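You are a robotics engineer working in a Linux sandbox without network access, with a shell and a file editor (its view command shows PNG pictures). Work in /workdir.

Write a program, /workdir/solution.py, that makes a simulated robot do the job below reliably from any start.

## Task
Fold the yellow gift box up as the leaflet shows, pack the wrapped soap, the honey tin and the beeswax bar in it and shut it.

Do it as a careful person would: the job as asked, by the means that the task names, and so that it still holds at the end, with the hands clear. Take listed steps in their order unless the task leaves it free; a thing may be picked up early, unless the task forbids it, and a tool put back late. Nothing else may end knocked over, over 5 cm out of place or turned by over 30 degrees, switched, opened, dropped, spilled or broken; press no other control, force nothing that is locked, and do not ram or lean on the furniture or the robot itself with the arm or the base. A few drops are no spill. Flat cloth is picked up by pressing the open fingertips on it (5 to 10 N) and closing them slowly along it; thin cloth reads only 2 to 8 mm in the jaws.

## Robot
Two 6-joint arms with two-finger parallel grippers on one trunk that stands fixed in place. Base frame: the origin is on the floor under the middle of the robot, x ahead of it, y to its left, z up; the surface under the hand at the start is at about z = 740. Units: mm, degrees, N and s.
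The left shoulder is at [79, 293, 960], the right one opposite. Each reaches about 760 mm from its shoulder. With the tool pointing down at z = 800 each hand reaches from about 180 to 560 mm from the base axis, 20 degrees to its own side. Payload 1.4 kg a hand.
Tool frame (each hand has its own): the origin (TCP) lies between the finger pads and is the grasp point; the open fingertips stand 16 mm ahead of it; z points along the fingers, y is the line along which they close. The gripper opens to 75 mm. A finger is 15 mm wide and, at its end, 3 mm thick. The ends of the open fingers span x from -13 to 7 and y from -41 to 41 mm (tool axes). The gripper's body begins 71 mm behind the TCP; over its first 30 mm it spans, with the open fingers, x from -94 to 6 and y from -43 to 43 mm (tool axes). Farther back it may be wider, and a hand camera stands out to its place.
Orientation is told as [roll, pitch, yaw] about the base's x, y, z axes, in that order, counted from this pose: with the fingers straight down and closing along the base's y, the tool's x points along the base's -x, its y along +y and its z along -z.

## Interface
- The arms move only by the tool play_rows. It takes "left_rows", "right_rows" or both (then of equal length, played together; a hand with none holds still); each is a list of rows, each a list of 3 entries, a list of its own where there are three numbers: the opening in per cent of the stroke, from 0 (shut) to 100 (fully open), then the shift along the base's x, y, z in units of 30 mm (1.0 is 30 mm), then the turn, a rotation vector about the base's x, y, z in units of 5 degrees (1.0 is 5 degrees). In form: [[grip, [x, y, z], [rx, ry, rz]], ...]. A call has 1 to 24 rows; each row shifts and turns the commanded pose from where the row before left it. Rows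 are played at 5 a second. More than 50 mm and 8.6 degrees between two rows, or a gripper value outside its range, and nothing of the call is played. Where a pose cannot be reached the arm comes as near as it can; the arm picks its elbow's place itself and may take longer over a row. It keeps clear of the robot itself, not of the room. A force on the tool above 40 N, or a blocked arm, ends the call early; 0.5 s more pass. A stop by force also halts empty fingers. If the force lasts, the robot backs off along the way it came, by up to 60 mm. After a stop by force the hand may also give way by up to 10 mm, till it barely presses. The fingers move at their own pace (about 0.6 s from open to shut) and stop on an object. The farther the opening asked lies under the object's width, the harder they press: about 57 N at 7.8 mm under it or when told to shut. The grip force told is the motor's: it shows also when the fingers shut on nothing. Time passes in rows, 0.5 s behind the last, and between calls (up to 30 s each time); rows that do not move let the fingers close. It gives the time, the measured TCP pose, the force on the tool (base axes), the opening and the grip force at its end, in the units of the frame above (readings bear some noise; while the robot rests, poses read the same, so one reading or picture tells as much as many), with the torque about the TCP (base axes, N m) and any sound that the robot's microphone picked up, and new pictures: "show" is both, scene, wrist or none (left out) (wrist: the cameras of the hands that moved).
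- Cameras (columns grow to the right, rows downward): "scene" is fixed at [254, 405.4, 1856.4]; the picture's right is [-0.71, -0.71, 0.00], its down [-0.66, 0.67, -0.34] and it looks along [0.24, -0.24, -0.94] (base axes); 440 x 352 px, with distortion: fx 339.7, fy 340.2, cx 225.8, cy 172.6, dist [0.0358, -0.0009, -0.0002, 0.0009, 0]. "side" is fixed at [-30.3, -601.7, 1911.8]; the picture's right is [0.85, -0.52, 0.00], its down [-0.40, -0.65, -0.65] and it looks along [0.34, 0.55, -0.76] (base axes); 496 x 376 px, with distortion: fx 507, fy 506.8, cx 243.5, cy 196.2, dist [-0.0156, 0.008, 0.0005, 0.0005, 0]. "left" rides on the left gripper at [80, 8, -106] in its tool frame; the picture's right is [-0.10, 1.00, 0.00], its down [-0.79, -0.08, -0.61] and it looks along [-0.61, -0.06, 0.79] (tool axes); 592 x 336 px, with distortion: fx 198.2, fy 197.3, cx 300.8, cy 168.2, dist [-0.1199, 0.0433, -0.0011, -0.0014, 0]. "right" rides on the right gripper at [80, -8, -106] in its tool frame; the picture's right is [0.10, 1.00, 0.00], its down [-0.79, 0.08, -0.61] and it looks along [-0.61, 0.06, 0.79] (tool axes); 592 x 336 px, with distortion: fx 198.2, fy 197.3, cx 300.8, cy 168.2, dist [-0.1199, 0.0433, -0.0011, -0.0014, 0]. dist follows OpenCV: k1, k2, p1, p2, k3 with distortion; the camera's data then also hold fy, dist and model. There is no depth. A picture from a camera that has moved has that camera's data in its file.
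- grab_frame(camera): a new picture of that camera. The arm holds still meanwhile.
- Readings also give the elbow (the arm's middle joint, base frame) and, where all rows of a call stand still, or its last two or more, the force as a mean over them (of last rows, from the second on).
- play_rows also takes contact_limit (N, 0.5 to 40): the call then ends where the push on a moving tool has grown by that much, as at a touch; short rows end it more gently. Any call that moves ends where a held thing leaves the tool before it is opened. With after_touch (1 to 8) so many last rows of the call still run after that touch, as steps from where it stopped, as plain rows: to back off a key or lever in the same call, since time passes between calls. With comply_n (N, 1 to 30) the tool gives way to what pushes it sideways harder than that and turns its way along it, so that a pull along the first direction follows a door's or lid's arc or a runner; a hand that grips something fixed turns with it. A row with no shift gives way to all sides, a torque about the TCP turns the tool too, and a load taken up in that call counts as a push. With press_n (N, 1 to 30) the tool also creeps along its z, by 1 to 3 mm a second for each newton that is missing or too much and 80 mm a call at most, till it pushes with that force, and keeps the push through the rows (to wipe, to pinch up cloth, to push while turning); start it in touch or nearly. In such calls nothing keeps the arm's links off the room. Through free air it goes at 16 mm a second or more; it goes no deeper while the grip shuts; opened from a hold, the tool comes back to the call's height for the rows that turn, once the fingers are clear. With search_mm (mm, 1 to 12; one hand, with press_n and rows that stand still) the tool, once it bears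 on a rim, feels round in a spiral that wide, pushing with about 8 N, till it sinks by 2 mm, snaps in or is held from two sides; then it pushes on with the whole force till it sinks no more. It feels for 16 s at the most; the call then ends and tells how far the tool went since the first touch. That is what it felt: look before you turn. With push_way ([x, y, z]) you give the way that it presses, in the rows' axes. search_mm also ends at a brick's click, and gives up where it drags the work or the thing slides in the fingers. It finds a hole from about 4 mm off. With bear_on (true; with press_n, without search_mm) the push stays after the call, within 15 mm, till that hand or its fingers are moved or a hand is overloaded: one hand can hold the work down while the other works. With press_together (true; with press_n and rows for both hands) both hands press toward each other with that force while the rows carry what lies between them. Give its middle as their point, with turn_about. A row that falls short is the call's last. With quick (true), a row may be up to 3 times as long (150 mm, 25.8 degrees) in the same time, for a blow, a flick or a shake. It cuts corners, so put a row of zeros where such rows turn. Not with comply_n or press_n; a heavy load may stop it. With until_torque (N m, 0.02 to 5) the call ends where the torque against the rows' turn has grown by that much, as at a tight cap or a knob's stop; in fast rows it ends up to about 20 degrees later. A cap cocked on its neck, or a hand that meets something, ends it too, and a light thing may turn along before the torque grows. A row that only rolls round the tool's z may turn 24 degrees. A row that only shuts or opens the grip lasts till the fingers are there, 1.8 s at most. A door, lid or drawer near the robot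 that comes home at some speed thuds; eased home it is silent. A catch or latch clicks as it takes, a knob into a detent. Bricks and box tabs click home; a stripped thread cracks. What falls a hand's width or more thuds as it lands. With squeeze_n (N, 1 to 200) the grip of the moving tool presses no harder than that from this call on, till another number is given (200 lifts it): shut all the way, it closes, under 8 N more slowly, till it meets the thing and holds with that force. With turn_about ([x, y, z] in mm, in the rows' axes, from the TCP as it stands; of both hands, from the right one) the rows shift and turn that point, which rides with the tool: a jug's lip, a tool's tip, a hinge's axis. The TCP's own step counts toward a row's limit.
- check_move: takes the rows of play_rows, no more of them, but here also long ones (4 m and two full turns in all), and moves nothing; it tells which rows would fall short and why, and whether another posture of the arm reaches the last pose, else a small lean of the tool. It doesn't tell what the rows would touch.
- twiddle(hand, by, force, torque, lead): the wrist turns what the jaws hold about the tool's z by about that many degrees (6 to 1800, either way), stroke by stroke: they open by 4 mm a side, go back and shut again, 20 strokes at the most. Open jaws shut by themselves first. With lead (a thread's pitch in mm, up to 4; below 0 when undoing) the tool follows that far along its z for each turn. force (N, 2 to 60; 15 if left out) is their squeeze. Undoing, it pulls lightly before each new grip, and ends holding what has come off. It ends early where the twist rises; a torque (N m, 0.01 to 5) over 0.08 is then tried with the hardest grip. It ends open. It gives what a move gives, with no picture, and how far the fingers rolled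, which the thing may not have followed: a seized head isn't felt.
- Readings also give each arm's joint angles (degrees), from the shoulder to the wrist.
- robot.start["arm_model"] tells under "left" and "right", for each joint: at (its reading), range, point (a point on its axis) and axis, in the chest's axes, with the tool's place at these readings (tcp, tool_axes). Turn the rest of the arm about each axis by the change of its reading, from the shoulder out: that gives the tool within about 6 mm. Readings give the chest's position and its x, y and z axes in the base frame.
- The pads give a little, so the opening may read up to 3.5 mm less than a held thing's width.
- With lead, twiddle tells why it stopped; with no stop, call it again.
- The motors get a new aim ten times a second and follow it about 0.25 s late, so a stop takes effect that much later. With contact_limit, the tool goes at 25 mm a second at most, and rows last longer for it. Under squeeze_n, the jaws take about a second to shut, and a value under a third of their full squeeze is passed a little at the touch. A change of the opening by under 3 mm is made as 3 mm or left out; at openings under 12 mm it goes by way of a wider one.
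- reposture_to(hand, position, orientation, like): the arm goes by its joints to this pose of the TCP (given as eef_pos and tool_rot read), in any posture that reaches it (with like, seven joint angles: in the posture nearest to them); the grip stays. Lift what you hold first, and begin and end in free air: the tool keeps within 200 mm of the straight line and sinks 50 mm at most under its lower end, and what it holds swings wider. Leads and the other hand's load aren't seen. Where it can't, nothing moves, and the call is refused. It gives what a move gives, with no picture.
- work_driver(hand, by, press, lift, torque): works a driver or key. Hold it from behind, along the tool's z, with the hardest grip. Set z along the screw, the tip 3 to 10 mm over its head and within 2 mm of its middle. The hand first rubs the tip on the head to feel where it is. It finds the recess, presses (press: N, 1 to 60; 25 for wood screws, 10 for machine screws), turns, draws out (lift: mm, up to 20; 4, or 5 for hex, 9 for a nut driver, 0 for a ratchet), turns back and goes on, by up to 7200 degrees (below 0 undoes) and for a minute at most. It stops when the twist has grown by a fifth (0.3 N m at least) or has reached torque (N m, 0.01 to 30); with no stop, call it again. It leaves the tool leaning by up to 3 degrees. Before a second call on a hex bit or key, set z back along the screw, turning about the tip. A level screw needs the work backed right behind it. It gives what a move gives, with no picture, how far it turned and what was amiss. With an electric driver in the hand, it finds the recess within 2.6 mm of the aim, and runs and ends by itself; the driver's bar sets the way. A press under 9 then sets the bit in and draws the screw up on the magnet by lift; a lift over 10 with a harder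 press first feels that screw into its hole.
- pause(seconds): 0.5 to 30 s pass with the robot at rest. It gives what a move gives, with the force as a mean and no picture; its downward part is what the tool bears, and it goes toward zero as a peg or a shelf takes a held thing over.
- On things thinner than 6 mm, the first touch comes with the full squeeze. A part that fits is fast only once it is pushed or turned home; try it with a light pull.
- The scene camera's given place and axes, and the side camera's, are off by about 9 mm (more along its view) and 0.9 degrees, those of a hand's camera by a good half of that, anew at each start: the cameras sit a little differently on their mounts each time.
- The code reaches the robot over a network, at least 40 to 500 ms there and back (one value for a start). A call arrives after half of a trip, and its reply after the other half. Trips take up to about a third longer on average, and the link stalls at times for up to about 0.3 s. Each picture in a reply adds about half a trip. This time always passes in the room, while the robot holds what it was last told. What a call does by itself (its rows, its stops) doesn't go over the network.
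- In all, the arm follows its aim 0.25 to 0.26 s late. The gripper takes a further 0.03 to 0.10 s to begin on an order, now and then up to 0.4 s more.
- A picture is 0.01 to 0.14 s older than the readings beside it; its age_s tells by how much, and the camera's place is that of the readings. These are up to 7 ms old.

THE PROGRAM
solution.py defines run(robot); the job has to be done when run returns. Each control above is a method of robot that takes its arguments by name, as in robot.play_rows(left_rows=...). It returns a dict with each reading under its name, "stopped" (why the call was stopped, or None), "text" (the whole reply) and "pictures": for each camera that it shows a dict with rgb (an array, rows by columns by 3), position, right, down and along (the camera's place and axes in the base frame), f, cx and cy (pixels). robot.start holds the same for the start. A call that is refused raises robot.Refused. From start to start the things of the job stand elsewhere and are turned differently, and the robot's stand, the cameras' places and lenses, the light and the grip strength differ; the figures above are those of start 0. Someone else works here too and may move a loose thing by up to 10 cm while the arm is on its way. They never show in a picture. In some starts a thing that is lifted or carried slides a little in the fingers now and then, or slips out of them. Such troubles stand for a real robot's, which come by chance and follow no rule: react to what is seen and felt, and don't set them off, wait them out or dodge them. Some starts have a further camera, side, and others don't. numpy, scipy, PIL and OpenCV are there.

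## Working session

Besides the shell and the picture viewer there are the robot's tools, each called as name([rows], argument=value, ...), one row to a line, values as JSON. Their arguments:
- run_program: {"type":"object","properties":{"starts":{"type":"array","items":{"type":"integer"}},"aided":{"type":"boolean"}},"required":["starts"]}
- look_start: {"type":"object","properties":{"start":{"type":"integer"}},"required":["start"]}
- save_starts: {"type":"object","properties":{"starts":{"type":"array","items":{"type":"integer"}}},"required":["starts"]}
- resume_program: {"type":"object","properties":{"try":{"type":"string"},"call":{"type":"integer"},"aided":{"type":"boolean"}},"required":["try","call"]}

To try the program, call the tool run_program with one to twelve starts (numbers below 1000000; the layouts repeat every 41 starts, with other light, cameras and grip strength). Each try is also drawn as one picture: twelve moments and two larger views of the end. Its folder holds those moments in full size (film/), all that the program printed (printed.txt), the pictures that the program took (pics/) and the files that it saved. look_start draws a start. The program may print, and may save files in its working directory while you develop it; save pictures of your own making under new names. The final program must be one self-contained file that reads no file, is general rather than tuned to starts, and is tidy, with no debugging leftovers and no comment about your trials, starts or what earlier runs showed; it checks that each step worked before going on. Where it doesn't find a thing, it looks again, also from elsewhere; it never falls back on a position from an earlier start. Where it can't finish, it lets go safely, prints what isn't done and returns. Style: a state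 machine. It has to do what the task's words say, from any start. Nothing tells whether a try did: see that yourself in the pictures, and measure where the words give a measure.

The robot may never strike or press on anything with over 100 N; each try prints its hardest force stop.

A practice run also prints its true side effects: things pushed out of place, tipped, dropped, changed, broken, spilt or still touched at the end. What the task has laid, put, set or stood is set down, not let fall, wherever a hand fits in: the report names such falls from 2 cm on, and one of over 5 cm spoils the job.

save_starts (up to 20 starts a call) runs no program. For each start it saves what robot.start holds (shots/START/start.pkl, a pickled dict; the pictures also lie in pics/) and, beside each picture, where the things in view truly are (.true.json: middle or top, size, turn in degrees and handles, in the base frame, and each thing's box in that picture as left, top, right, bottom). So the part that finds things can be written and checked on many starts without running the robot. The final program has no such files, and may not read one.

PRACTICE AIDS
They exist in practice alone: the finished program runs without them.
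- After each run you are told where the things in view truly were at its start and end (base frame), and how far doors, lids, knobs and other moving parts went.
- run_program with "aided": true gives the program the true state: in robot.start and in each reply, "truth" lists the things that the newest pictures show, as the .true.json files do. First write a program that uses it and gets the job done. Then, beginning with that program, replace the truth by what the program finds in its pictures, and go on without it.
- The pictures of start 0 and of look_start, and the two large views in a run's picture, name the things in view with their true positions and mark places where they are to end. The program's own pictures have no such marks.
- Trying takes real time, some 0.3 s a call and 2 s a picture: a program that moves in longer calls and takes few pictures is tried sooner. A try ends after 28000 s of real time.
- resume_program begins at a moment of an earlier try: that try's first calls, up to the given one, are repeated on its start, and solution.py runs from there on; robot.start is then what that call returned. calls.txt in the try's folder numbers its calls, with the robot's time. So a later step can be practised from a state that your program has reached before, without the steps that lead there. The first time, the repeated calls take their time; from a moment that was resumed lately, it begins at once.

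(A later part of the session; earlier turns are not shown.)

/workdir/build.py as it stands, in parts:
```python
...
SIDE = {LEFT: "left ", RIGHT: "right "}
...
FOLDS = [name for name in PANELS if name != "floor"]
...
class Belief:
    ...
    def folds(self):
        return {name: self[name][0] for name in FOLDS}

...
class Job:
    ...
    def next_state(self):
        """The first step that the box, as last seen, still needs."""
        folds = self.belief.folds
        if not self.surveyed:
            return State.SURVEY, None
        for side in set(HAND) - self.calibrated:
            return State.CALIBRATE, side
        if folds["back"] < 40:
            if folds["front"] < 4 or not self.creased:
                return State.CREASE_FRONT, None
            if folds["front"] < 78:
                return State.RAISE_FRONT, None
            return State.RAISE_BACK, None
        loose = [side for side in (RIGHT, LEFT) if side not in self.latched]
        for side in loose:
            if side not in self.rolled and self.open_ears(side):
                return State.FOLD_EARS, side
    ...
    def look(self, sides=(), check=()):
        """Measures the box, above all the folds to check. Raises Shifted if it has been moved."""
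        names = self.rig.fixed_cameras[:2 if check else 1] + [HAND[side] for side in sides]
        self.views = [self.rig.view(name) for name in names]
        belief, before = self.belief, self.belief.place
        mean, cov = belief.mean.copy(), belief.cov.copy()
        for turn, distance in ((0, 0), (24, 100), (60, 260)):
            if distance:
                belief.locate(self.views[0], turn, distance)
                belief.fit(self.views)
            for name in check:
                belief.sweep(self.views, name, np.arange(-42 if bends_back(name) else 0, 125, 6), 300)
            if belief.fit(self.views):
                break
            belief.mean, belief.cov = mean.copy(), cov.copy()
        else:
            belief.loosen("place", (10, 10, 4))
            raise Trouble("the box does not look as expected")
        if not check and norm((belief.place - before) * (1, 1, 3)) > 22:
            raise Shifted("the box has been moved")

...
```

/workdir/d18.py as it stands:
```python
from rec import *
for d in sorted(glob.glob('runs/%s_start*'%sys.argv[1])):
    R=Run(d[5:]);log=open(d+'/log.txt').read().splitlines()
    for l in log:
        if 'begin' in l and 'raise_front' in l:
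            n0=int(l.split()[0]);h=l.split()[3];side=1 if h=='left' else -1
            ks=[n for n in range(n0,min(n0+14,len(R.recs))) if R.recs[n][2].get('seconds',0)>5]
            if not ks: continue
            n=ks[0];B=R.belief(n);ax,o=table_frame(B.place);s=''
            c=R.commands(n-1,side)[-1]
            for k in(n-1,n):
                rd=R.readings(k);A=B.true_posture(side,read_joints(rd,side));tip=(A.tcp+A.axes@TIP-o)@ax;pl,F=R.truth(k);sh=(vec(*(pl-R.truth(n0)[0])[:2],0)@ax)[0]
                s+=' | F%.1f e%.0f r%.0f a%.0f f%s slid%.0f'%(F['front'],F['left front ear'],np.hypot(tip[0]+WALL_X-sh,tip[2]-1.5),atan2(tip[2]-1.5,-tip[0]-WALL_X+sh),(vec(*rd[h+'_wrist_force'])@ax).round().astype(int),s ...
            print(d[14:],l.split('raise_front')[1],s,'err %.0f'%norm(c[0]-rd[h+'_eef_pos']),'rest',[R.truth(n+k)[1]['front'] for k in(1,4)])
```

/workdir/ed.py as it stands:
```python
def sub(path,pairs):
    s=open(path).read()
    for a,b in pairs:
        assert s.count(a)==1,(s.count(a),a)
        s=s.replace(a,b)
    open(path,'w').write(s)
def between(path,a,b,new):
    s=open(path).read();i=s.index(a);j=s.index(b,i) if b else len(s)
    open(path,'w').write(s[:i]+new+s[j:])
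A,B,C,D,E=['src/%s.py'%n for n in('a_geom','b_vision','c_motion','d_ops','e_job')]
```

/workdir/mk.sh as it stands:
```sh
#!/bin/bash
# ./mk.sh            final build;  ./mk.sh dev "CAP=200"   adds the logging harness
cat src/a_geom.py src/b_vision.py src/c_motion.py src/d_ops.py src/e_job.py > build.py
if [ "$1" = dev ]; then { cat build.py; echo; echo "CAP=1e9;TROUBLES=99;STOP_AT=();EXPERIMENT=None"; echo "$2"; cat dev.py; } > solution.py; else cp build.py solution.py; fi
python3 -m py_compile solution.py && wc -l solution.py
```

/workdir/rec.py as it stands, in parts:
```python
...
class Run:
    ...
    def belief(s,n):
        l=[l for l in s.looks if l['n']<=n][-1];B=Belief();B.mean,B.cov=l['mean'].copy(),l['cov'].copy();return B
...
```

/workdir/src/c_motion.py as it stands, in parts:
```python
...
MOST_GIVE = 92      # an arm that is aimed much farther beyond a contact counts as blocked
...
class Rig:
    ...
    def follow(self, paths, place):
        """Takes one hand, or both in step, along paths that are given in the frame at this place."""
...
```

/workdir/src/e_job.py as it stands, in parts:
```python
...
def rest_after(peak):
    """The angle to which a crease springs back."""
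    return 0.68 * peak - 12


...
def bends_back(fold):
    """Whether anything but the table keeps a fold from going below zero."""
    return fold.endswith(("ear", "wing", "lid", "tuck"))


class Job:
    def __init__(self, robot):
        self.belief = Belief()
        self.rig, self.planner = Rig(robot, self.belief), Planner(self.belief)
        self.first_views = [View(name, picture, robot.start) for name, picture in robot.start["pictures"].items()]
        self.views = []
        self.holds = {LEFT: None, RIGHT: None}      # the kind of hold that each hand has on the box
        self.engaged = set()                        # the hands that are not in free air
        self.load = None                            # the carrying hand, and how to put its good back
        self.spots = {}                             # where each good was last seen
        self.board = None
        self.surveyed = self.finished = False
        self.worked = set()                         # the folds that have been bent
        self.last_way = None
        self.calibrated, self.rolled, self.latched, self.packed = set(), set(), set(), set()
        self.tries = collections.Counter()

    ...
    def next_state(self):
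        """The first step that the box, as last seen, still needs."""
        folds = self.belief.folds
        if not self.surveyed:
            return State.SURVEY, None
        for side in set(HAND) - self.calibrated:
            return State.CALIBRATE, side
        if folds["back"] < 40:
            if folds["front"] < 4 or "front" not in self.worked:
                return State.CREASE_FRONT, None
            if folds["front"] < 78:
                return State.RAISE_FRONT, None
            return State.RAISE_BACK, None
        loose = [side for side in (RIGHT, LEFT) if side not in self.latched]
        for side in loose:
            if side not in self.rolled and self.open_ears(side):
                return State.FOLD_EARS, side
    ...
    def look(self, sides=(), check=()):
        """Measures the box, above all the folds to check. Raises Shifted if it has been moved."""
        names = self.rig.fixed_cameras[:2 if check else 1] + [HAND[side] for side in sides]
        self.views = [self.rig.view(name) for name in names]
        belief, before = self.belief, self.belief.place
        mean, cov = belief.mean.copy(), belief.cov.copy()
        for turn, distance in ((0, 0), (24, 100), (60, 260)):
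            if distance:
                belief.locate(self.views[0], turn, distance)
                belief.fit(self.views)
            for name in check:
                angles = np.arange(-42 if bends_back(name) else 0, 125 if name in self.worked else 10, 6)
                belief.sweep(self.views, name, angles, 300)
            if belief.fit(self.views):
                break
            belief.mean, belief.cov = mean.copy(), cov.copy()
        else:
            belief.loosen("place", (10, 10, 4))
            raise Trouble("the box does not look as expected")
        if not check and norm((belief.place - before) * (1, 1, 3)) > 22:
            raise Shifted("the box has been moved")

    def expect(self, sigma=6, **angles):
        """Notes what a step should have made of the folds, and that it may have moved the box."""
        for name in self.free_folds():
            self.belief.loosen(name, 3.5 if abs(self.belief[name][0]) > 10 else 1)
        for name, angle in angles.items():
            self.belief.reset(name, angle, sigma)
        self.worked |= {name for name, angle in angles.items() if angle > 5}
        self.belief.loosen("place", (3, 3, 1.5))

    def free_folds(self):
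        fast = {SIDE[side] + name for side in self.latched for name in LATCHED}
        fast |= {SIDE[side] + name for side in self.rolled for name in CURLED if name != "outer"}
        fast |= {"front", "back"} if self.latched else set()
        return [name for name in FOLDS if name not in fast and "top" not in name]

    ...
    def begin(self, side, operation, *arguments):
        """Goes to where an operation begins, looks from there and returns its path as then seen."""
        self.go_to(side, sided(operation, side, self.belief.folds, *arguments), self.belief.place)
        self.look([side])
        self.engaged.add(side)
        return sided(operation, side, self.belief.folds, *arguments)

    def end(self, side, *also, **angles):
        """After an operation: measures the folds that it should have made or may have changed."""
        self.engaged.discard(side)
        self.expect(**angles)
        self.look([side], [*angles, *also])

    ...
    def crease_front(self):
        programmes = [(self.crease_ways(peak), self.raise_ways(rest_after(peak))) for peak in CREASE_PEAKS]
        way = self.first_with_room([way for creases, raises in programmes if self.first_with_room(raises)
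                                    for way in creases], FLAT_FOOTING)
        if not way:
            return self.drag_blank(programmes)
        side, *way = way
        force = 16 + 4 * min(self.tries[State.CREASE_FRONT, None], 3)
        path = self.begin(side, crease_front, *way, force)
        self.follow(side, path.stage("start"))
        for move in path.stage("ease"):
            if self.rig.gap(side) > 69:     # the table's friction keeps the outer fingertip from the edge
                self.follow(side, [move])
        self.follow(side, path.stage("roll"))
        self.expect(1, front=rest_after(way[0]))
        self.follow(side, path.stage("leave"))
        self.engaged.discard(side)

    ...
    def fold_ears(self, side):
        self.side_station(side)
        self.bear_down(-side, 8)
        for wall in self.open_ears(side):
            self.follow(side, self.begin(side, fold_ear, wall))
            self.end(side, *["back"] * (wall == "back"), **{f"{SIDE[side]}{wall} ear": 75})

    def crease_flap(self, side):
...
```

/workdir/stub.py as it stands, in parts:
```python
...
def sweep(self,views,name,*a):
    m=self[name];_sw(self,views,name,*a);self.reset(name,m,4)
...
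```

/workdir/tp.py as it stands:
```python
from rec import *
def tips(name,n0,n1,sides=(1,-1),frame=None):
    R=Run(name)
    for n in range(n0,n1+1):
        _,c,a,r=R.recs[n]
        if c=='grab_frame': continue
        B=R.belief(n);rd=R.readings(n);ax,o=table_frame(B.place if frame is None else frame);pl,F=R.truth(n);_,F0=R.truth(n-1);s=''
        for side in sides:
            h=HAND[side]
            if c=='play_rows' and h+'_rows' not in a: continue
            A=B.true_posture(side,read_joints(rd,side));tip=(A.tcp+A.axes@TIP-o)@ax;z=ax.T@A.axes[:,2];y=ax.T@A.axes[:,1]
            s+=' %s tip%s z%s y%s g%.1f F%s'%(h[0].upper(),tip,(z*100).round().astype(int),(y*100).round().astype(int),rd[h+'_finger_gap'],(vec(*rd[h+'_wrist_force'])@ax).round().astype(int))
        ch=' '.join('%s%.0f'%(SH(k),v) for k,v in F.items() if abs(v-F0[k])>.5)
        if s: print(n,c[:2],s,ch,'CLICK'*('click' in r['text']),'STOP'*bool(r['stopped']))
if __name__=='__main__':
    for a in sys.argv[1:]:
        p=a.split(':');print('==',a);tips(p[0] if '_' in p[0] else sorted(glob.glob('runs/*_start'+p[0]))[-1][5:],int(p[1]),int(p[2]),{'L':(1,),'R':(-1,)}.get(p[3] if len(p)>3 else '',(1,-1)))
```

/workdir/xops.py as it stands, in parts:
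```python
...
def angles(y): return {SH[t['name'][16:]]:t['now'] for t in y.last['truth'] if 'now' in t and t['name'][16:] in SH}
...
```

```bash
cd /workdir && python3 - <<'E'
from ed import *
sub(E,[("""                angles = np.arange(-42 if bends_back(name) else 0, 125 if name in self.worked else 10, 6)
                belief.sweep(self.views, name, angles, 300)
""","""                belief.sweep(self.views, name, np.arange(-42 if bends_back(name) else 0, 125, 6), 300)
"""),
("""        self.worked |= {name for name, angle in angles.items() if angle > 5}
""",""),
("""        self.expect(1, front=rest_after(way[0]))
""","""        self.expect(1, front=rest_after(way[0]))
        self.creased = True
"""),
("""if folds["front"] < 4 or "front" not in self.worked:""","""if folds["front"] < 4 or not self.creased:"""),
("self.surveyed = self.finished = False\n        self.worked = set()                         # the folds that have been bent\n        self.last_way = None",
 "self.last_way = None                        # how the front wall was last pushed\n        self.flat_ears = {name for name in FOLDS if name.endswith(\"ear\")}\n        self.surveyed = self.creased = self.finished = False"),
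("""        return [name for name in FOLDS if name not in fast and "top" not in name]""","""        return [name for name in FOLDS if name not in fast | self.flat_ears and "top" not in name]"""),
("""            self.follow(side, self.begin(side, fold_ear, wall))
            self.end(side, *["back"] * (wall == "back"), **{f"{SIDE[side]}{wall} ear": 75})
""","""            name, path = f"{SIDE[side]}{wall} ear", self.begin(side, fold_ear, wall)
            self.flat_ears.discard(name)
            self.follow(side, path)
            self.end(side, *["back"] * (wall == "back"), **{name: 75})
""")])
E
./mk.sh dev "CAP=190;TROUBLES=1;STOP_AT=('RAISE_BACK',)" && timeout 500 python3 stub.py 26 25 7 | tail -8
```

```text
2552 solution.py
The box is folded, packed and shut.
   t 719 cpu 15 calls 451 rows 1700 pics 130 worst leeway 3.8 lfr lfr lfr rfr lwa shuttle shuttle lwa rwa
== start 25
The box is folded, packed and shut.
   t 695 cpu 25 calls 422 rows 1652 pics 132 worst leeway 3.8 lfl lfr lfr rfr lwa lwa rwa
== start 7
The box is folded, packed and shut.
   t 749 cpu 18 calls 454 rows 1823 pics 130 worst leeway 2.1 lfr lfr lfr rfr rfr lwa shuttle shuttle lwa rwa
```

run_program(starts=[30,7,26,11,25,29,39], aided=true)

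```text
start 30: the program ran to its end; ended at 124 s after 72 calls; force stops 0; side effects: none; picture: runs/060_start30/film.png
truly, at the start (base frame, mm): yellow gift box middle [453.0, 84.0, 741.0], turned -92.0 degrees; wrapped soap middle [560.0, -246.0, 756.0], turned 22.0 degrees; yellow gift box inside top [457.0, 84.0, 743.0], turned -92.0 degrees; honey tin middle [636.0, -407.0, 757.0], turned 25.0 degrees; beeswax bar middle [598.0, -325.0, 756.0], turned 29.0 degrees; yellow gift box right front ear middle [362.0, -20.0, 741.0], turned to -0.0 degrees (shut 90.0, open 0.0); yellow gift box front wall middle [365.0, 88.0, 741.0], turned to 0.0 degrees (shut 90.0, open 0.0); yellow gift box right inner wall middle [444.0, -120.0, 741.0], turned to 0.0 degrees (shut 90.0, open 0.0); yellow gift box left front ear middle [371.0, 195.0, 741.0], turned to -0.0 degrees (shut 90.0, open 0.0); yellow gift box right outer wall middle [447.0, -41.0, 741.0], turned to -0.0 degrees (shut 90.0, open 0.0); yellow gift box right wall top middle [446.0, -81.0, 741.0], turned to 0.0 degrees (shut 90.0, open 0.0); yellow gift box left outer wall middle [458.0, 209.0, 741.0], turned to -0.0 degrees (shut 90.0, open 0.0); yellow gift box right back ear middle [535.0, -27.0, 741.0], turned to 0.0 degrees (shut 90.0, open 0.0); yellow gift box back wall middle [541.0, 80.0, 741.0], turned to -0.0 degrees (shut 90.0, open 0.0); yellow gift box left wall top middle [460.0, 249.0, 741.0], turned to 0.0 degrees (shut 90.0, open 0.0); goods board middle [598.0, -325.0, 744.0], turned 25.0 degrees
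truly, at the end (base frame, mm): yellow gift box middle [462.0, 85.0, 742.0], turned -98.0 degrees; wrapped soap middle [560.0, -246.0, 756.0], turned 22.0 degrees; yellow gift box inside top [466.0, 84.0, 743.0], turned -98.0 degrees; honey tin middle [636.0, -407.0, 757.0], turned 25.0 degrees; beeswax bar middle [598.0, -325.0, 756.0], turned 29.0 degrees; yellow gift box right outer wall middle [445.0, -39.0, 742.0], turned to 0.0 degrees (shut 90.0, open 0.0); yellow gift box right front ear middle [392.0, -14.0, 776.0], turned to -0.9 degrees (shut 90.0, open 0.0); yellow gift box right back ear middle [533.0, -34.0, 742.0], turned to 0.0 degrees (shut 90.0, open 0.0); yellow gift box right wall top middle [439.0, -78.0, 742.0], turned to 0.0 degrees (shut 90.0, open 0.0); yellow gift box front wall middle [408.0, 93.0, 777.0], turned to 83.9 degrees (shut 90.0, open 0.0); yellow gift box back wall middle [550.0, 72.0, 742.0], turned to 0.0 degrees (shut 90.0, open 0.0); yellow gift box right inner wall middle [433.0, -117.0, 742.0], turned to -0.0 degrees (shut 90.0, open 0.0); yellow gift box left front ear middle [423.0, 199.0, 776.0], turned to -0.9 degrees (shut 90.0, open 0.0); yellow gift box right lid wing middle [619.0, -43.0, 742.0], turned to 0.0 degrees (shut 90.0, open 0.0); yellow gift box lid middle [635.0, 60.0, 742.0], turned to -0.0 degrees (shut 90.0, open 0.0); yellow gift box left outer wall middle [480.0, 209.0, 742.0], turned to 0.0 degrees (shut 90.0, open 0.0)
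truly, parts that move: yellow gift box right front ear turns from 90 (shut) to 0 (open) degrees: -0 at the start, -14 to -0 on the way, -0.9 at the end; yellow gift box front wall turns from 90 (shut) to 0 (open) degrees: 0 at the start, 0 to 141.9 on the way, 83.9 at the end; yellow gift box right inner wall turns from 90 (shut) to 0 (open) degrees: 0 at the start, 0 to 0 on the way, -0 at the end; yellow gift box left front ear turns from 90 (shut) to 0 (open) degrees: -0 at the start, -14 to -0 on the way, -0.9 at the end; yellow gift box right outer wall turns from 90 (shut) to 0 (open) degrees: -0 at the start, -0 to -0 on the way, 0 at the end; yellow gift box right wall top turns from 90 (shut) to 0 (open) degrees: 0 at the start, 0 to 0 on the way, 0 at the end; yellow gift box left outer wall turns from 90 (shut) to 0 (open) degrees: -0 at the start, -0 to -0 on the way, 0 at the end; yellow gift box right back ear turns from 90 (shut) to 0 (open) degrees: 0 at the start, 0 to 0 on the way, 0 at the end
stopped: reached RAISE_BACK
t 123 in RAISE_BACK

start 7: the program ran to its end; ended at 160 s after 72 calls; force stops 0; side effects: none; picture: runs/060_start7/film.png
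truly, at the start (base frame, mm): yellow gift box middle [465.0, 347.0, 741.0], turned -100.0 degrees; wrapped soap middle [545.0, -52.0, 756.0], turned 74.0 degrees; yellow gift box inside top [469.0, 347.0, 743.0], turned -100.0 degrees; honey tin middle [719.0, -90.0, 757.0], turned 77.0 degrees; beeswax bar middle [631.0, -71.0, 756.0], turned 81.0 degrees; yellow gift box right front ear middle [360.0, 257.0, 741.0], turned to -0.0 degrees (shut 90.0, open 0.0); yellow gift box front wall middle [379.0, 363.0, 741.0], turned to -0.0 degrees (shut 90.0, open 0.0); yellow gift box right outer wall middle [442.0, 224.0, 741.0], turned to -0.0 degrees (shut 90.0, open 0.0); yellow gift box right wall top middle [435.0, 185.0, 741.0], turned to 0.0 degrees (shut 90.0, open 0.0); yellow gift box right inner wall middle [428.0, 147.0, 741.0], turned to 0.0 degrees (shut 90.0, open 0.0); yellow gift box right back ear middle [531.0, 226.0, 741.0], turned to 0.0 degrees (shut 90.0, open 0.0); yellow gift box left front ear middle [399.0, 469.0, 741.0], turned to -0.0 degrees (shut 90.0, open 0.0); yellow gift box back wall middle [552.0, 332.0, 741.0], turned to -0.0 degrees (shut 90.0, open 0.0); yellow gift box left outer wall middle [487.0, 470.0, 741.0], turned to -0.0 degrees (shut 90.0, open 0.0); yellow gift box left wall top middle [494.0, 510.0, 741.0], turned to 0.0 degrees (shut 90.0, open 0.0); yellow gift box left back ear middle [569.0, 438.0, 741.0], turned to 0.0 degrees (shut 90.0, open 0.0)
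truly, at the end (base frame, mm): yellow gift box middle [491.0, 341.0, 742.0], turned -108.0 degrees; wrapped soap middle [545.0, -52.0, 756.0], turned 74.0 degrees; yellow gift box inside top [494.0, 340.0, 743.0], turned -108.0 degrees; honey tin middle [719.0, -90.0, 757.0], turned 77.0 degrees; beeswax bar middle [631.0, -71.0, 756.0], turned 81.0 degrees; yellow gift box right wall top middle [439.0, 185.0, 742.0], turned to -0.0 degrees (shut 90.0, open 0.0); yellow gift box right outer wall middle [452.0, 223.0, 742.0], turned to 0.0 degrees (shut 90.0, open 0.0); yellow gift box right front ear middle [402.0, 257.0, 776.0], turned to -1.2 degrees (shut 90.0, open 0.0); yellow gift box right inner wall middle [427.0, 148.0, 742.0], turned to 0.0 degrees (shut 90.0, open 0.0); yellow gift box front wall middle [436.0, 359.0, 777.0], turned to 81.1 degrees (shut 90.0, open 0.0); yellow gift box right back ear middle [539.0, 212.0, 742.0], turned to 0.6 degrees (shut 90.0, open 0.0); yellow gift box left front ear middle [470.0, 462.0, 776.0], turned to -1.2 degrees (shut 90.0, open 0.0); yellow gift box back wall middle [574.0, 314.0, 741.0], turned to 0.0 degrees (shut 90.0, open 0.0); yellow gift box right lid wing middle [623.0, 189.0, 742.0], turned to 0.6 degrees (shut 90.0, open 0.0); yellow gift box left outer wall middle [530.0, 460.0, 742.0], turned to 0.0 degrees (shut 90.0, open 0.0); yellow gift box lid middle [656.0, 287.0, 742.0], turned to 0.0 degrees (shut 90.0, open 0.0)
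truly, parts that move: yellow gift box right front ear turns from 90 (shut) to 0 (open) degrees: -0 at the start, -5.1 to -0 on the way, -1.2 at the end; yellow gift box front wall turns from 90 (shut) to 0 (open) degrees: -0 at the start, -0 to 137.4 on the way, 81.1 at the end; yellow gift box right outer wall turns from 90 (shut) to 0 (open) degrees: -0 at the start, -0 to -0 on the way, 0 at the end; yellow gift box right wall top turns from 90 (shut) to 0 (open) degrees: 0 at the start, 0 to 0 on the way, -0 at the end; yellow gift box right inner wall turns from 90 (shut) to 0 (open) degrees: 0 at the start, 0 to 0 on the way, 0 at the end; yellow gift box right back ear turns from 90 (shut) to 0 (open) degrees: 0 at the start, 0 to 0.6 on the way, 0.6 at the end; yellow gift box left front ear turns from 90 (shut) to 0 (open) degrees: -0 at the start, -5.1 to -0 on the way, -1.2 at the end; yellow gift box back wall turns from 90 (shut) to 0 (open) degrees: -0 at the start, -0 to -0 on the way, 0 at the end
stopped: reached RAISE_BACK
t 158 in RAISE_BACK

start 26: the program ran to its end; ended at 137 s after 74 calls; force stops 0; side effects: none; picture: runs/060_start26/film.png
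truly, at the start (base frame, mm): yellow gift box middle [479.0, 261.0, 741.0], turned -120.0 degrees; wrapped soap middle [532.0, -159.0, 756.0], turned 106.0 degrees; yellow gift box inside top [483.0, 259.0, 743.0], turned -120.0 degrees; honey tin middle [701.0, -102.0, 757.0], turned 109.0 degrees; beeswax bar middle [615.0, -131.0, 756.0], turned 113.0 degrees; yellow gift box right front ear middle [351.0, 211.0, 741.0], turned to -0.0 degrees (shut 90.0, open 0.0); yellow gift box right wall top middle [397.0, 118.0, 741.0], turned to 0.0 degrees (shut 90.0, open 0.0); yellow gift box right inner wall middle [378.0, 84.0, 741.0], turned to 0.0 degrees (shut 90.0, open 0.0); yellow gift box right outer wall middle [417.0, 153.0, 741.0], turned to -0.0 degrees (shut 90.0, open 0.0); yellow gift box front wall middle [403.0, 305.0, 741.0], turned to 0.0 degrees (shut 90.0, open 0.0); yellow gift box right back ear middle [501.0, 125.0, 741.0], turned to 0.0 degrees (shut 90.0, open 0.0); goods board middle [615.0, -131.0, 744.0], turned 109.0 degrees; yellow gift box back wall middle [556.0, 217.0, 741.0], turned to -0.0 degrees (shut 90.0, open 0.0); yellow gift box left front ear middle [458.0, 398.0, 741.0], turned to -0.0 degrees (shut 90.0, open 0.0); yellow gift box right lid wing middle [578.0, 85.0, 741.0], turned to 0.0 degrees (shut 90.0, open 0.0); yellow gift box left outer wall middle [542.0, 370.0, 741.0], turned to -0.0 degrees (shut 90.0, open 0.0)
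truly, at the end (base frame, mm): yellow gift box middle [489.0, 259.0, 742.0], turned -126.0 degrees; wrapped soap middle [532.0, -159.0, 756.0], turned 106.0 degrees; yellow gift box inside top [492.0, 256.0, 743.0], turned -126.0 degrees; honey tin middle [701.0, -102.0, 757.0], turned 109.0 degrees; beeswax bar middle [615.0, -131.0, 756.0], turned 113.0 degrees; yellow gift box right outer wall middle [416.0, 157.0, 742.0], turned to -0.0 degrees (shut 90.0, open 0.0); yellow gift box right front ear middle [380.0, 204.0, 776.0], turned to -1.2 degrees (shut 90.0, open 0.0); yellow gift box right back ear middle [497.0, 121.0, 742.0], turned to 0.0 degrees (shut 90.0, open 0.0); yellow gift box right wall top middle [393.0, 125.0, 742.0], turned to 0.0 degrees (shut 90.0, open 0.0); yellow gift box front wall middle [443.0, 291.0, 777.0], turned to 83.2 degrees (shut 90.0, open 0.0); yellow gift box right inner wall middle [370.0, 93.0, 742.0], turned to -0.0 degrees (shut 90.0, open 0.0); yellow gift box left front ear middle [506.0, 379.0, 776.0], turned to -1.2 degrees (shut 90.0, open 0.0); yellow gift box back wall middle [560.0, 207.0, 741.0], turned to 0.0 degrees (shut 90.0, open 0.0); yellow gift box right lid wing middle [570.0, 73.0, 742.0], turned to 0.0 degrees (shut 90.0, open 0.0); yellow gift box left outer wall middle [561.0, 360.0, 742.0], turned to 0.0 degrees (shut 90.0, open 0.0); yellow gift box lid middle [631.0, 157.0, 742.0], turned to 0.0 degrees (shut 90.0, open 0.0)
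truly, parts that move: yellow gift box right front ear turns from 90 (shut) to 0 (open) degrees: -0 at the start, -11.8 to -0 on the way, -1.2 at the end; yellow gift box right wall top turns from 90 (shut) to 0 (open) degrees: 0 at the start, 0 to 0 on the way, 0 at the end; yellow gift box right inner wall turns from 90 (shut) to 0 (open) degrees: 0 at the start, 0 to 0 on the way, -0 at the end; yellow gift box right outer wall turns from 90 (shut) to 0 (open) degrees: -0 at the start, -0 to -0 on the way, -0 at the end; yellow gift box front wall turns from 90 (shut) to 0 (open) degrees: 0 at the start, 0 to 140.8 on the way, 83.2 at the end; yellow gift box right back ear turns from 90 (shut) to 0 (open) degrees: 0 at the start, 0 to 0 on the way, 0 at the end; yellow gift box back wall turns from 90 (shut) to 0 (open) degrees: -0 at the start, -0 to -0 on the way, 0 at the end; yellow gift box left front ear turns from 90 (shut) to 0 (open) degrees: -0 at the start, -11.8 to -0 on the way, -1.2 at the end
stopped: reached RAISE_BACK
t 136 in RAISE_BACK

start 11: the program ran to its end; ended at 191 s after 105 calls; force stops 0; side effects: none; picture: runs/060_start11/film.png
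truly, at the start (base frame, mm): yellow gift box middle [312.0, 239.0, 741.0], turned -88.0 degrees; wrapped soap middle [469.0, -2.0, 756.0], turned -10.0 degrees; yellow gift box inside top [316.0, 239.0, 743.0], turned -88.0 degrees; honey tin middle [447.0, -179.0, 757.0], turned -7.0 degrees; beeswax bar middle [458.0, -90.0, 756.0], turned -3.0 degrees; goods board middle [458.0, -90.0, 744.0], turned -7.0 degrees; yellow gift box right inner wall middle [321.0, 36.0, 741.0], turned to 0.0 degrees (shut 90.0, open 0.0); yellow gift box back wall middle [401.0, 243.0, 741.0], turned to -0.0 degrees (shut 90.0, open 0.0); yellow gift box front wall middle [225.0, 236.0, 741.0], turned to -0.0 degrees (shut 90.0, open 0.0); yellow gift box right wall top middle [320.0, 75.0, 741.0], turned to 0.0 degrees (shut 90.0, open 0.0); yellow gift box right outer wall middle [318.0, 114.0, 741.0], turned to -0.0 degrees (shut 90.0, open 0.0); yellow gift box right back ear middle [403.0, 135.0, 741.0], turned to 0.0 degrees (shut 90.0, open 0.0); yellow gift box right front ear middle [231.0, 128.0, 741.0], turned to -0.0 degrees (shut 90.0, open 0.0); yellow gift box left outer wall middle [307.0, 364.0, 741.0], turned to -0.0 degrees (shut 90.0, open 0.0); yellow gift box left back ear middle [394.0, 351.0, 741.0], turned to 0.0 degrees (shut 90.0, open 0.0); yellow gift box left front ear middle [221.0, 343.0, 741.0], turned to -0.0 degrees (shut 90.0, open 0.0)
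truly, at the end (base frame, mm): yellow gift box middle [378.0, 281.0, 742.0], turned -100.0 degrees; wrapped soap middle [469.0, -2.0, 756.0], turned -10.0 degrees; yellow gift box inside top [382.0, 280.0, 743.0], turned -100.0 degrees; honey tin middle [447.0, -179.0, 757.0], turned -7.0 degrees; beeswax bar middle [458.0, -90.0, 756.0], turned -3.0 degrees; yellow gift box front wall middle [293.0, 296.0, 751.0], turned to 15.4 degrees (shut 90.0, open 0.0); yellow gift box left front ear middle [313.0, 401.0, 751.0], turned to 0.1 degrees (shut 90.0, open 0.0); yellow gift box left outer wall middle [400.0, 404.0, 742.0], turned to 0.1 degrees (shut 90.0, open 0.0); yellow gift box right front ear middle [276.0, 189.0, 751.0], turned to 0.1 degrees (shut 90.0, open 0.0); yellow gift box left wall top middle [407.0, 443.0, 742.0], turned to -0.0 degrees (shut 90.0, open 0.0); yellow gift box back wall middle [465.0, 265.0, 742.0], turned to -0.2 degrees (shut 90.0, open 0.0); yellow gift box right outer wall middle [357.0, 157.0, 742.0], turned to 0.0 degrees (shut 90.0, open 0.0); yellow gift box left back ear middle [482.0, 372.0, 742.0], turned to 0.1 degrees (shut 90.0, open 0.0); yellow gift box left inner wall middle [413.0, 481.0, 742.0], turned to -0.0 degrees (shut 90.0, open 0.0); yellow gift box right wall top middle [350.0, 118.0, 742.0], turned to 0.0 degrees (shut 90.0, open 0.0); yellow gift box right back ear middle [445.0, 160.0, 742.0], turned to 0.1 degrees (shut 90.0, open 0.0)
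truly, parts that move: yellow gift box right inner wall turns from 90 (shut) to 0 (open) degrees: 0 at the start, 0 to 0 on the way, 0 at the end; yellow gift box back wall turns from 90 (shut) to 0 (open) degrees: -0 at the start, -0.2 to -0 on the way, -0.2 at the end; yellow gift box front wall turns from 90 (shut) to 0 (open) degrees: -0 at the start, -0 to 42.3 on the way, 15.4 at the end; yellow gift box right wall top turns from 90 (shut) to 0 (open) degrees: 0 at the start, 0 to 0 on the way, 0 at the end; yellow gift box right outer wall turns from 90 (shut) to 0 (open) degrees: -0 at the start, -0 to 0.1 on the way, 0 at the end; yellow gift box right back ear turns from 90 (shut) to 0 (open) degrees: 0 at the start, 0 to 0.1 on the way, 0.1 at the end; yellow gift box right front ear turns from 90 (shut) to 0 (open) degrees: -0 at the start, -0 to 0.1 on the way, 0.1 at the end; yellow gift box left outer wall turns from 90 (shut) to 0 (open) degrees: -0 at the start, -0 to 0.1 on the way, 0.1 at the end
Trouble in creasing the front wall: the left fingers are 56.3 mm apart, not 60 to 72
Trouble in withdrawing: the left hand cannot reach that far
stopped: time cap
t 191 in RAISE_FRONT

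start 25: the program ran to its end; ended at 148 s after 83 calls; force stops 0; side effects: none; picture: runs/060_start25/film.png
truly, at the start (base frame, mm): yellow gift box middle [464.0, 156.0, 741.0], turned -58.0 degrees; wrapped soap middle [450.0, -255.0, 756.0], turned 81.0 degrees; yellow gift box inside top [468.0, 158.0, 743.0], turned -58.0 degrees; honey tin middle [627.0, -274.0, 757.0], turned 84.0 degrees; beeswax bar middle [538.0, -264.0, 756.0], turned 88.0 degrees; yellow gift box front wall middle [390.0, 109.0, 741.0], turned to 0.0 degrees (shut 90.0, open 0.0); yellow gift box left front ear middle [334.0, 201.0, 741.0], turned to -0.0 degrees (shut 90.0, open 0.0); yellow gift box right front ear middle [449.0, 19.0, 741.0], turned to -0.0 degrees (shut 90.0, open 0.0); yellow gift box left outer wall middle [397.0, 261.0, 741.0], turned to -0.0 degrees (shut 90.0, open 0.0); yellow gift box left wall top middle [376.0, 295.0, 741.0], turned to 0.0 degrees (shut 90.0, open 0.0); yellow gift box right outer wall middle [531.0, 50.0, 741.0], turned to -0.0 degrees (shut 90.0, open 0.0); yellow gift box left inner wall middle [355.0, 328.0, 741.0], turned to 0.0 degrees (shut 90.0, open 0.0); yellow gift box back wall middle [539.0, 203.0, 741.0], turned to -0.0 degrees (shut 90.0, open 0.0); yellow gift box right wall top middle [552.0, 17.0, 741.0], turned to 0.0 degrees (shut 90.0, open 0.0); yellow gift box left back ear middle [480.0, 293.0, 741.0], turned to 0.0 degrees (shut 90.0, open 0.0); yellow gift box right back ear middle [595.0, 111.0, 741.0], turned to 0.0 degrees (shut 90.0, open 0.0)
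truly, at the end (base frame, mm): yellow gift box middle [420.0, 158.0, 741.0], turned -60.0 degrees; wrapped soap middle [450.0, -255.0, 756.0], turned 81.0 degrees; yellow gift box inside top [424.0, 160.0, 743.0], turned -60.0 degrees; honey tin middle [627.0, -274.0, 757.0], turned 84.0 degrees; beeswax bar middle [538.0, -264.0, 756.0], turned 88.0 degrees; yellow gift box right wall top middle [501.0, 15.0, 742.0], turned to 0.0 degrees (shut 90.0, open 0.0); yellow gift box right outer wall middle [482.0, 50.0, 742.0], turned to 0.0 degrees (shut 90.0, open 0.0); yellow gift box right front ear middle [421.0, 36.0, 776.0], turned to -16.5 degrees (shut 90.0, open 0.0); yellow gift box right inner wall middle [521.0, -19.0, 742.0], turned to -0.0 degrees (shut 90.0, open 0.0); yellow gift box front wall middle [374.0, 132.0, 778.0], turned to 88.0 degrees (shut 90.0, open 0.0); yellow gift box right back ear middle [548.0, 107.0, 742.0], turned to 0.0 degrees (shut 90.0, open 0.0); yellow gift box left front ear middle [316.0, 222.0, 776.0], turned to -16.5 degrees (shut 90.0, open 0.0); yellow gift box back wall middle [497.0, 202.0, 741.0], turned to 0.0 degrees (shut 90.0, open 0.0); yellow gift box right lid wing middle [622.0, 154.0, 742.0], turned to 0.0 degrees (shut 90.0, open 0.0); yellow gift box left outer wall middle [358.0, 267.0, 742.0], turned to 0.0 degrees (shut 90.0, open 0.0); yellow gift box lid middle [572.0, 245.0, 742.0], turned to -0.0 degrees (shut 90.0, open 0.0)
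truly, parts that move: yellow gift box front wall turns from 90 (shut) to 0 (open) degrees: 0 at the start, 0 to 149.1 on the way, 88 at the end; yellow gift box left front ear turns from 90 (shut) to 0 (open) degrees: -0 at the start, -35.6 to -0 on the way, -16.5 at the end; yellow gift box right front ear turns from 90 (shut) to 0 (open) degrees: -0 at the start, -35.6 to 0.1 on the way, -16.5 at the end; yellow gift box left outer wall turns from 90 (shut) to 0 (open) degrees: -0 at the start, -0 to -0 on the way, 0 at the end; yellow gift box left wall top turns from 90 (shut) to 0 (open) degrees: 0 at the start, 0 to 0 on the way, -0 at the end; yellow gift box right outer wall turns from 90 (shut) to 0 (open) degrees: -0 at the start, -0 to -0 on the way, 0 at the end; yellow gift box left inner wall turns from 90 (shut) to 0 (open) degrees: 0 at the start, 0 to 0 on the way, 0 at the end; yellow gift box back wall turns from 90 (shut) to 0 (open) degrees: -0 at the start, -0 to -0 on the way, 0 at the end
stopped: reached RAISE_BACK
t 148 in RAISE_BACK

start 29: the program ran to its end; ended at 124 s after 71 calls; force stops 0; side effects: none; picture: runs/060_start29/film.png
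truly, at the start (base frame, mm): yellow gift box middle [372.0, 303.0, 741.0], turned -106.0 degrees; wrapped soap middle [450.0, -169.0, 756.0], turned -124.0 degrees; yellow gift box inside top [376.0, 302.0, 743.0], turned -106.0 degrees; honey tin middle [298.0, -76.0, 757.0], turned -121.0 degrees; beeswax bar middle [375.0, -123.0, 756.0], turned -117.0 degrees; goods board middle [375.0, -123.0, 744.0], turned -121.0 degrees; yellow gift box right inner wall middle [315.0, 107.0, 741.0], turned to 0.0 degrees (shut 90.0, open 0.0); yellow gift box right wall top middle [326.0, 145.0, 741.0], turned to 0.0 degrees (shut 90.0, open 0.0); yellow gift box right front ear middle [259.0, 224.0, 741.0], turned to -0.0 degrees (shut 90.0, open 0.0); yellow gift box right outer wall middle [337.0, 183.0, 741.0], turned to -0.0 degrees (shut 90.0, open 0.0); yellow gift box front wall middle [288.0, 328.0, 741.0], turned to 0.0 degrees (shut 90.0, open 0.0); yellow gift box right back ear middle [425.0, 175.0, 741.0], turned to 0.0 degrees (shut 90.0, open 0.0); yellow gift box back wall middle [457.0, 278.0, 741.0], turned to -0.0 degrees (shut 90.0, open 0.0); yellow gift box right lid wing middle [509.0, 155.0, 741.0], turned to 0.0 degrees (shut 90.0, open 0.0); yellow gift box left front ear middle [319.0, 431.0, 741.0], turned to -0.0 degrees (shut 90.0, open 0.0); yellow gift box left outer wall middle [407.0, 423.0, 741.0], turned to -0.0 degrees (shut 90.0, open 0.0)
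truly, at the end (base frame, mm): yellow gift box middle [377.0, 302.0, 742.0], turned -109.0 degrees; wrapped soap middle [450.0, -169.0, 756.0], turned -124.0 degrees; yellow gift box inside top [381.0, 301.0, 743.0], turned -109.0 degrees; honey tin middle [298.0, -76.0, 757.0], turned -121.0 degrees; beeswax bar middle [375.0, -123.0, 756.0], turned -117.0 degrees; yellow gift box right outer wall middle [337.0, 184.0, 742.0], turned to -0.0 degrees (shut 90.0, open 0.0); yellow gift box right front ear middle [287.0, 220.0, 776.0], turned to -10.5 degrees (shut 90.0, open 0.0); yellow gift box right back ear middle [424.0, 172.0, 742.0], turned to 0.0 degrees (shut 90.0, open 0.0); yellow gift box right wall top middle [324.0, 146.0, 742.0], turned to -0.0 degrees (shut 90.0, open 0.0); yellow gift box front wall middle [326.0, 320.0, 778.0], turned to 86.1 degrees (shut 90.0, open 0.0); yellow gift box left front ear middle [357.0, 423.0, 776.0], turned to -10.5 degrees (shut 90.0, open 0.0); yellow gift box right inner wall middle [311.0, 110.0, 742.0], turned to 0.0 degrees (shut 90.0, open 0.0); yellow gift box back wall middle [461.0, 274.0, 741.0], turned to 0.0 degrees (shut 90.0, open 0.0); yellow gift box right lid wing middle [508.0, 148.0, 742.0], turned to 0.0 degrees (shut 90.0, open 0.0); yellow gift box left outer wall middle [418.0, 421.0, 742.0], turned to 0.0 degrees (shut 90.0, open 0.0); yellow gift box lid middle [542.0, 246.0, 741.0], turned to 0.0 degrees (shut 90.0, open 0.0)
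truly, parts that move: yellow gift box right inner wall turns from 90 (shut) to 0 (open) degrees: 0 at the start, 0 to 0 on the way, 0 at the end; yellow gift box right wall top turns from 90 (shut) to 0 (open) degrees: 0 at the start, 0 to 0 on the way, -0 at the end; yellow gift box right front ear turns from 90 (shut) to 0 (open) degrees: -0 at the start, -24.5 to -0 on the way, -10.5 at the end; yellow gift box right outer wall turns from 90 (shut) to 0 (open) degrees: -0 at the start, -0 to -0 on the way, -0 at the end; yellow gift box front wall turns from 90 (shut) to 0 (open) degrees: 0 at the start, 0 to 145.6 on the way, 86.1 at the end; yellow gift box right back ear turns from 90 (shut) to 0 (open) degrees: 0 at the start, 0 to 0 on the way, 0 at the end; yellow gift box back wall turns from 90 (shut) to 0 (open) degrees: -0 at the start, -0 to -0 on the way, 0 at the end; yellow gift box right lid wing turns from 90 (shut) to 0 (open) degrees: 0 at the start, 0 to 0 on the way, 0 at the end
stopped: reached RAISE_BACK
t 123 in RAISE_BACK

start 39: the program ran to its end; ended at 128 s after 74 calls; force stops 0; side effects: none; picture: runs/060_start39/film.png
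truly, at the start (base frame, mm): yellow gift box middle [471.0, 218.0, 741.0], turned -102.0 degrees; wrapped soap middle [655.0, -211.0, 756.0], turned 155.0 degrees; yellow gift box inside top [475.0, 217.0, 743.0], turned -102.0 degrees; honey tin middle [723.0, -47.0, 757.0], turned 158.0 degrees; beeswax bar middle [689.0, -130.0, 756.0], turned 162.0 degrees; yellow gift box right front ear middle [365.0, 130.0, 741.0], turned to -0.0 degrees (shut 90.0, open 0.0); yellow gift box front wall middle [385.0, 236.0, 741.0], turned to -0.0 degrees (shut 90.0, open 0.0); yellow gift box right outer wall middle [446.0, 95.0, 741.0], turned to -0.0 degrees (shut 90.0, open 0.0); yellow gift box right wall top middle [438.0, 56.0, 741.0], turned to 0.0 degrees (shut 90.0, open 0.0); yellow gift box left front ear middle [409.0, 341.0, 741.0], turned to -0.0 degrees (shut 90.0, open 0.0); yellow gift box right inner wall middle [430.0, 18.0, 741.0], turned to 0.0 degrees (shut 90.0, open 0.0); yellow gift box right back ear middle [534.0, 95.0, 741.0], turned to 0.0 degrees (shut 90.0, open 0.0); yellow gift box back wall middle [558.0, 200.0, 741.0], turned to -0.0 degrees (shut 90.0, open 0.0); yellow gift box left outer wall middle [497.0, 340.0, 741.0], turned to -0.0 degrees (shut 90.0, open 0.0); yellow gift box left wall top middle [505.0, 379.0, 741.0], turned to 0.0 degrees (shut 90.0, open 0.0); yellow gift box left back ear middle [578.0, 306.0, 741.0], turned to 0.0 degrees (shut 90.0, open 0.0)
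truly, at the end (base frame, mm): yellow gift box middle [477.0, 217.0, 742.0], turned -106.0 degrees; wrapped soap middle [655.0, -211.0, 756.0], turned 155.0 degrees; yellow gift box inside top [480.0, 216.0, 743.0], turned -106.0 degrees; honey tin middle [723.0, -47.0, 757.0], turned 158.0 degrees; beeswax bar middle [689.0, -130.0, 756.0], turned 162.0 degrees; yellow gift box right outer wall middle [443.0, 97.0, 742.0], turned to -0.0 degrees (shut 90.0, open 0.0); yellow gift box right front ear middle [392.0, 130.0, 776.0], turned to -11.1 degrees (shut 90.0, open 0.0); yellow gift box right back ear middle [531.0, 90.0, 742.0], turned to 0.0 degrees (shut 90.0, open 0.0); yellow gift box right wall top middle [432.0, 59.0, 742.0], turned to 0.0 degrees (shut 90.0, open 0.0); yellow gift box front wall middle [425.0, 232.0, 778.0], turned to 86.2 degrees (shut 90.0, open 0.0); yellow gift box left front ear middle [449.0, 336.0, 776.0], turned to -11.1 degrees (shut 90.0, open 0.0); yellow gift box right inner wall middle [422.0, 21.0, 741.0], turned to -0.0 degrees (shut 90.0, open 0.0); yellow gift box back wall middle [561.0, 194.0, 742.0], turned to -0.0 degrees (shut 90.0, open 0.0); yellow gift box right lid wing middle [616.0, 71.0, 742.0], turned to 0.0 degrees (shut 90.0, open 0.0); yellow gift box left outer wall middle [510.0, 338.0, 742.0], turned to -0.0 degrees (shut 90.0, open 0.0); yellow gift box lid middle [645.0, 171.0, 741.0], turned to -0.0 degrees (shut 90.0, open 0.0)
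truly, parts that move: yellow gift box right front ear turns from 90 (shut) to 0 (open) degrees: -0 at the start, -25.3 to 0.1 on the way, -11.1 at the end; yellow gift box front wall turns from 90 (shut) to 0 (open) degrees: -0 at the start, -0 to 145.8 on the way, 86.2 at the end; yellow gift box right outer wall turns from 90 (shut) to 0 (open) degrees: -0 at the start, -0 to -0 on the way, -0 at the end; yellow gift box right wall top turns from 90 (shut) to 0 (open) degrees: 0 at the start, 0 to 0 on the way, 0 at the end; yellow gift box left front ear turns from 90 (shut) to 0 (open) degrees: -0 at the start, -25.3 to 0.1 on the way, -11.1 at the end; yellow gift box right inner wall turns from 90 (shut) to 0 (open) degrees: 0 at the start, 0 to 0 on the way, -0 at the end; yellow gift box right back ear turns from 90 (shut) to 0 (open) degrees: 0 at the start, 0 to 0 on the way, 0 at the end; yellow gift box back wall turns from 90 (shut) to 0 (open) degrees: -0 at the start, -0.1 to -0 on the way, -0 at the end
stopped: reached RAISE_BACK
t 127 in RAISE_BACK
```

```bash
cd /workdir; python3 d18.py 060; for s in 30 7 26; do grep -E "begin" runs/060_start$s/log.txt | cut -c1-80; n=$(grep "begin.*raise_front" runs/060_start$s/log.txt | awk '{print $1}'); awk -v n=$n '$1>n-6 && $1<n+9' runs/060_start$s/trace.txt | grep -v look | cut -c1-130; python3 tp.py $s:$((n-1)):$((n+7)) | cut -c1-150; done
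```

```text
25  [25, -100, -20]  | F143.7 e-17 r56 a143 f[-6 -2 13] slid5 | F149.1 e-36 r56 a148 f[-5  0 12] slid5 err 34 rest [88.1, 88.0]
26  [25, 70, 35]  | F139.5 e-8 r42 a143 f[-14  -7  12] slid12 | F140.8 e-12 r42 a144 f[-7 -1 11] slid12 err 48 rest [83.3, 83.2]
29  [16, 70, 35]  | F142.5 e-14 r52 a141 f[-4  0 12] slid9 | F145.6 e-24 r52 a144 f[-6 -2 10] slid9 err 42 rest [86.1, 86.1]
30  [25, 70, 35]  | F140.1 e-9 r47 a140 f[-5  0 12] slid12 | F141.9 e-14 r46 a141 f[-6  0 11] slid13 err 41 rest [83.9, 83.9]
39  [25, 70, 35]  | F142.4 e-13 r53 a143 f[-9 -1 15] slid10 | F145.8 e-25 r53 a147 f[-7 -2 10] slid10 err 41 rest [86.3, 86.2]
7  [25, 70, -20]  | F136.6 e-3 r31 a130 f[-8 -1  9] slid30 | F137.4 e-5 r31 a130 f[-7 -1 10] slid30 err 35 rest [81.2, 81.1]
 44  58.2   begin left crease_front [34, 1, 35, 20]
 55  91.3   begin right press [33, 25, 16]
 59  98.1   begin left raise_front [25, 70, 35]
 54  86.0  play_ L10 200  g75.0/9.2 F11 
 54  86.0 RAISE_FRONT  at [453.  84.  -2.]  | true F11
 55  91.3  play_ L23      g0.0/9.2  
 55  91.3   begin right press [33, 25, 16]
 56  94.9  play_ R15      g0.0/0.0  
 59  98.1  play_ R10      g0.0/0.0  
 59  98.1   begin left raise_front [25, 70, 35]
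 60  99.1  play_ L2       g0.0/0.0  
 63 101.3  play_ L5       g0.0/0.0  
 64 102.1  play_ L1       g0.0/0.0  
 65 103.0  play_ L1       g0.0/0.0  
 66 108.4  play_ L24      g0.0/0.0 Rfe-9 F140 Lfe-9 box[462.  85.  -8.] t0 
 67 118.1  pause 9        g0.0/0.0 Rfe-14 F142 Lfe-14 box[463.  85.  -8.] t0 
== 30:58:66
59 pl  R tip[ 29.  -27.4  -1.4] z[  5  69 -72] y[-2 72 69] g0.0 F[ 1 -1 15]   
60 pl  L tip[-142.6   34.9   74.9] z[ 41 -24 -88] y[-84  28 -47] g0.0 F[ 2  1 -1]   
63 pl  L tip[-140.1   35.7    4.1] z[ 41 -24 -88] y[-84  29 -47] g0.0 F[0 0 4]   
64 pl  L tip[-140.9   35.7    3.9] z[ 41 -24 -88] y[-84  29 -46] g0.0 F[-1  0  0]   
65 pl  L tip[-139.9   35.     4.5] z[ 41 -23 -88] y[-84  28 -46] g0.0 F[-1  1 -1]   
66 pl  L tip[-3.6 37.6 31.2] z[  0 -23 -97] y[-94  33  -7] g0.0 F[-5  0 12] F140 Lfe-9 Rfe-9  
 45  78.8   begin left crease_front [34, 1, 35, 20]
 56 120.1   begin right press [33, 75, 16]
 60 130.2   begin left raise_front [25, 70, -20]
 55 113.8  play_ L10 200  g75.0/10.1 F11 box[463. 347. -10.] t0 
 55 113.8 RAISE_FRONT  at [466. 348. -10.]  | true F11
 56 120.1  play_ L24      g0.0/10.1  
 56 120.1   begin right press [33, 75, 16]
 57 125.7  play_ R23      g0.0/0.0  
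 60 130.2  play_ R11      g0.0/0.0  box[463. 348. -10.] t0 
 60 130.2   begin left raise_front [25, 70, -20]
 61 131.6  play_ L2       g0.0/0.0  
 64 135.0  play_ L5       g0.0/0.0  
 65 136.1  play_ L1       g0.0/0.0  
 66 141.8  play_ L24      g0.0/0.0 Rfe-3 F137 Rbe1 Lfe-3 Rw1 box[492. 341. -18.] t0 
 67 151.7  pause 9        g0.0/0.0 Rfe-5 F137 Lfe-5 
 68 155.1  play_ L12      g0.0/0.0 Rfe-1 F81 Lfe-1 
== 7:59:67
60 pl  R tip[ 31.  -76.8   0.9] z[ 34  73 -59] y[-16  67  73] g0.0 F[-2 -5 10]   
61 pl  L tip[-142.9  -20.3   75.4] z[ 41 -23 -88] y[-84  28 -46] g0.0 F[ 4  3 -1]   
64 pl  L tip[-138.5  -21.1    5.8] z[ 41 -24 -88] y[-84  28 -47] g0.0 F[0 1 3]   
65 pl  L tip[-139.   -20.6    4.3] z[ 41 -24 -88] y[-84  28 -47] g0.0 F[1 1 1]   
66 pl  L tip[ -2.2 -15.   25.1] z[ -1 -23 -97] y[-94  33  -6] g0.0 F[-8 -1  9] F137 Lfe-3 Rfe-3 Rbe1 Rw1  
67 pa  L tip[ -1.9 -15.2  24.9] z[ -1 -23 -97] y[-94  33  -6] g0.0 F[-7 -1 10] R tip[ 47.4 -80.6   1.7] z[ 39  71 -58] y[-16  67  72] g0.0 F[ 0 -2  8]
 45  63.4   begin left crease_front [34, 1, -35, 20]
 58 101.0   begin right press [33, 25, 16]
 62 109.8   begin left raise_front [25, 70, 35]
 57  95.6  play_ L10 200  g74.8/9.6 F11 
 57  95.6 RAISE_FRONT  at [487. 259. -30.]  | true F11
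 58 101.0  play_ L23      g0.0/9.6  
 58 101.0   begin right press [33, 25, 16]
 59 106.0  play_ R21      g0.0/0.0  
 62 109.8  play_ R11      g0.0/0.0  
 62 109.8   begin left raise_front [25, 70, 35]
 63 111.0  play_ L2       g0.0/0.0  
 66 113.5  play_ L5       g0.0/0.0  
 67 114.5  play_ L1       g0.0/0.0  
 68 120.3  play_ L24      g0.0/0.0 Rfe-8 F140 Lfe-8 box[489. 258. -35.] t0 
 69 130.0  pause 9        g0.0/0.0 Rfe-12 F141 Lfe-12 
 70 133.2  play_ L12      g0.0/0.0 Rfe-1 F83 Lfe-1 box[490. 258. -35.] t0 
== 26:61:69
62 pl  R tip[ 29.4 -27.7  -2.1] z[  6  70 -71] y[-2 71 70] g0.0 F[-1 -1  9]   
63 pl  L tip[-142.9   33.9   73.1] z[ 41 -24 -88] y[-84  28 -47] g0.0 F[ 1  0 -1]   
66 pl  L tip[-138.8   33.7    5.9] z[ 41 -24 -88] y[-84  28 -47] g0.0 F[0 0 1]   
67 pl  L tip[-139.5   36.     3.9] z[ 41 -24 -88] y[-84  28 -47] g0.0 F[ 0 -2 -1]   
68 pl  L tip[-6.4 38.7 26.8] z[ -3 -24 -97] y[-94  33  -6] g0.0 F[-14  -7  12] F140 Lfe-8 Rfe-8  
69 pa  L tip[-5.7 38.9 26.5] z[ -2 -24 -97] y[-94  33  -6] g0.0 F[-7 -1 11] R tip[ 40.2 -26.8  -2.2] z[  8  70 -71] y[-1 71 70] g0.0 F[ 1 -1  9] F141 
```

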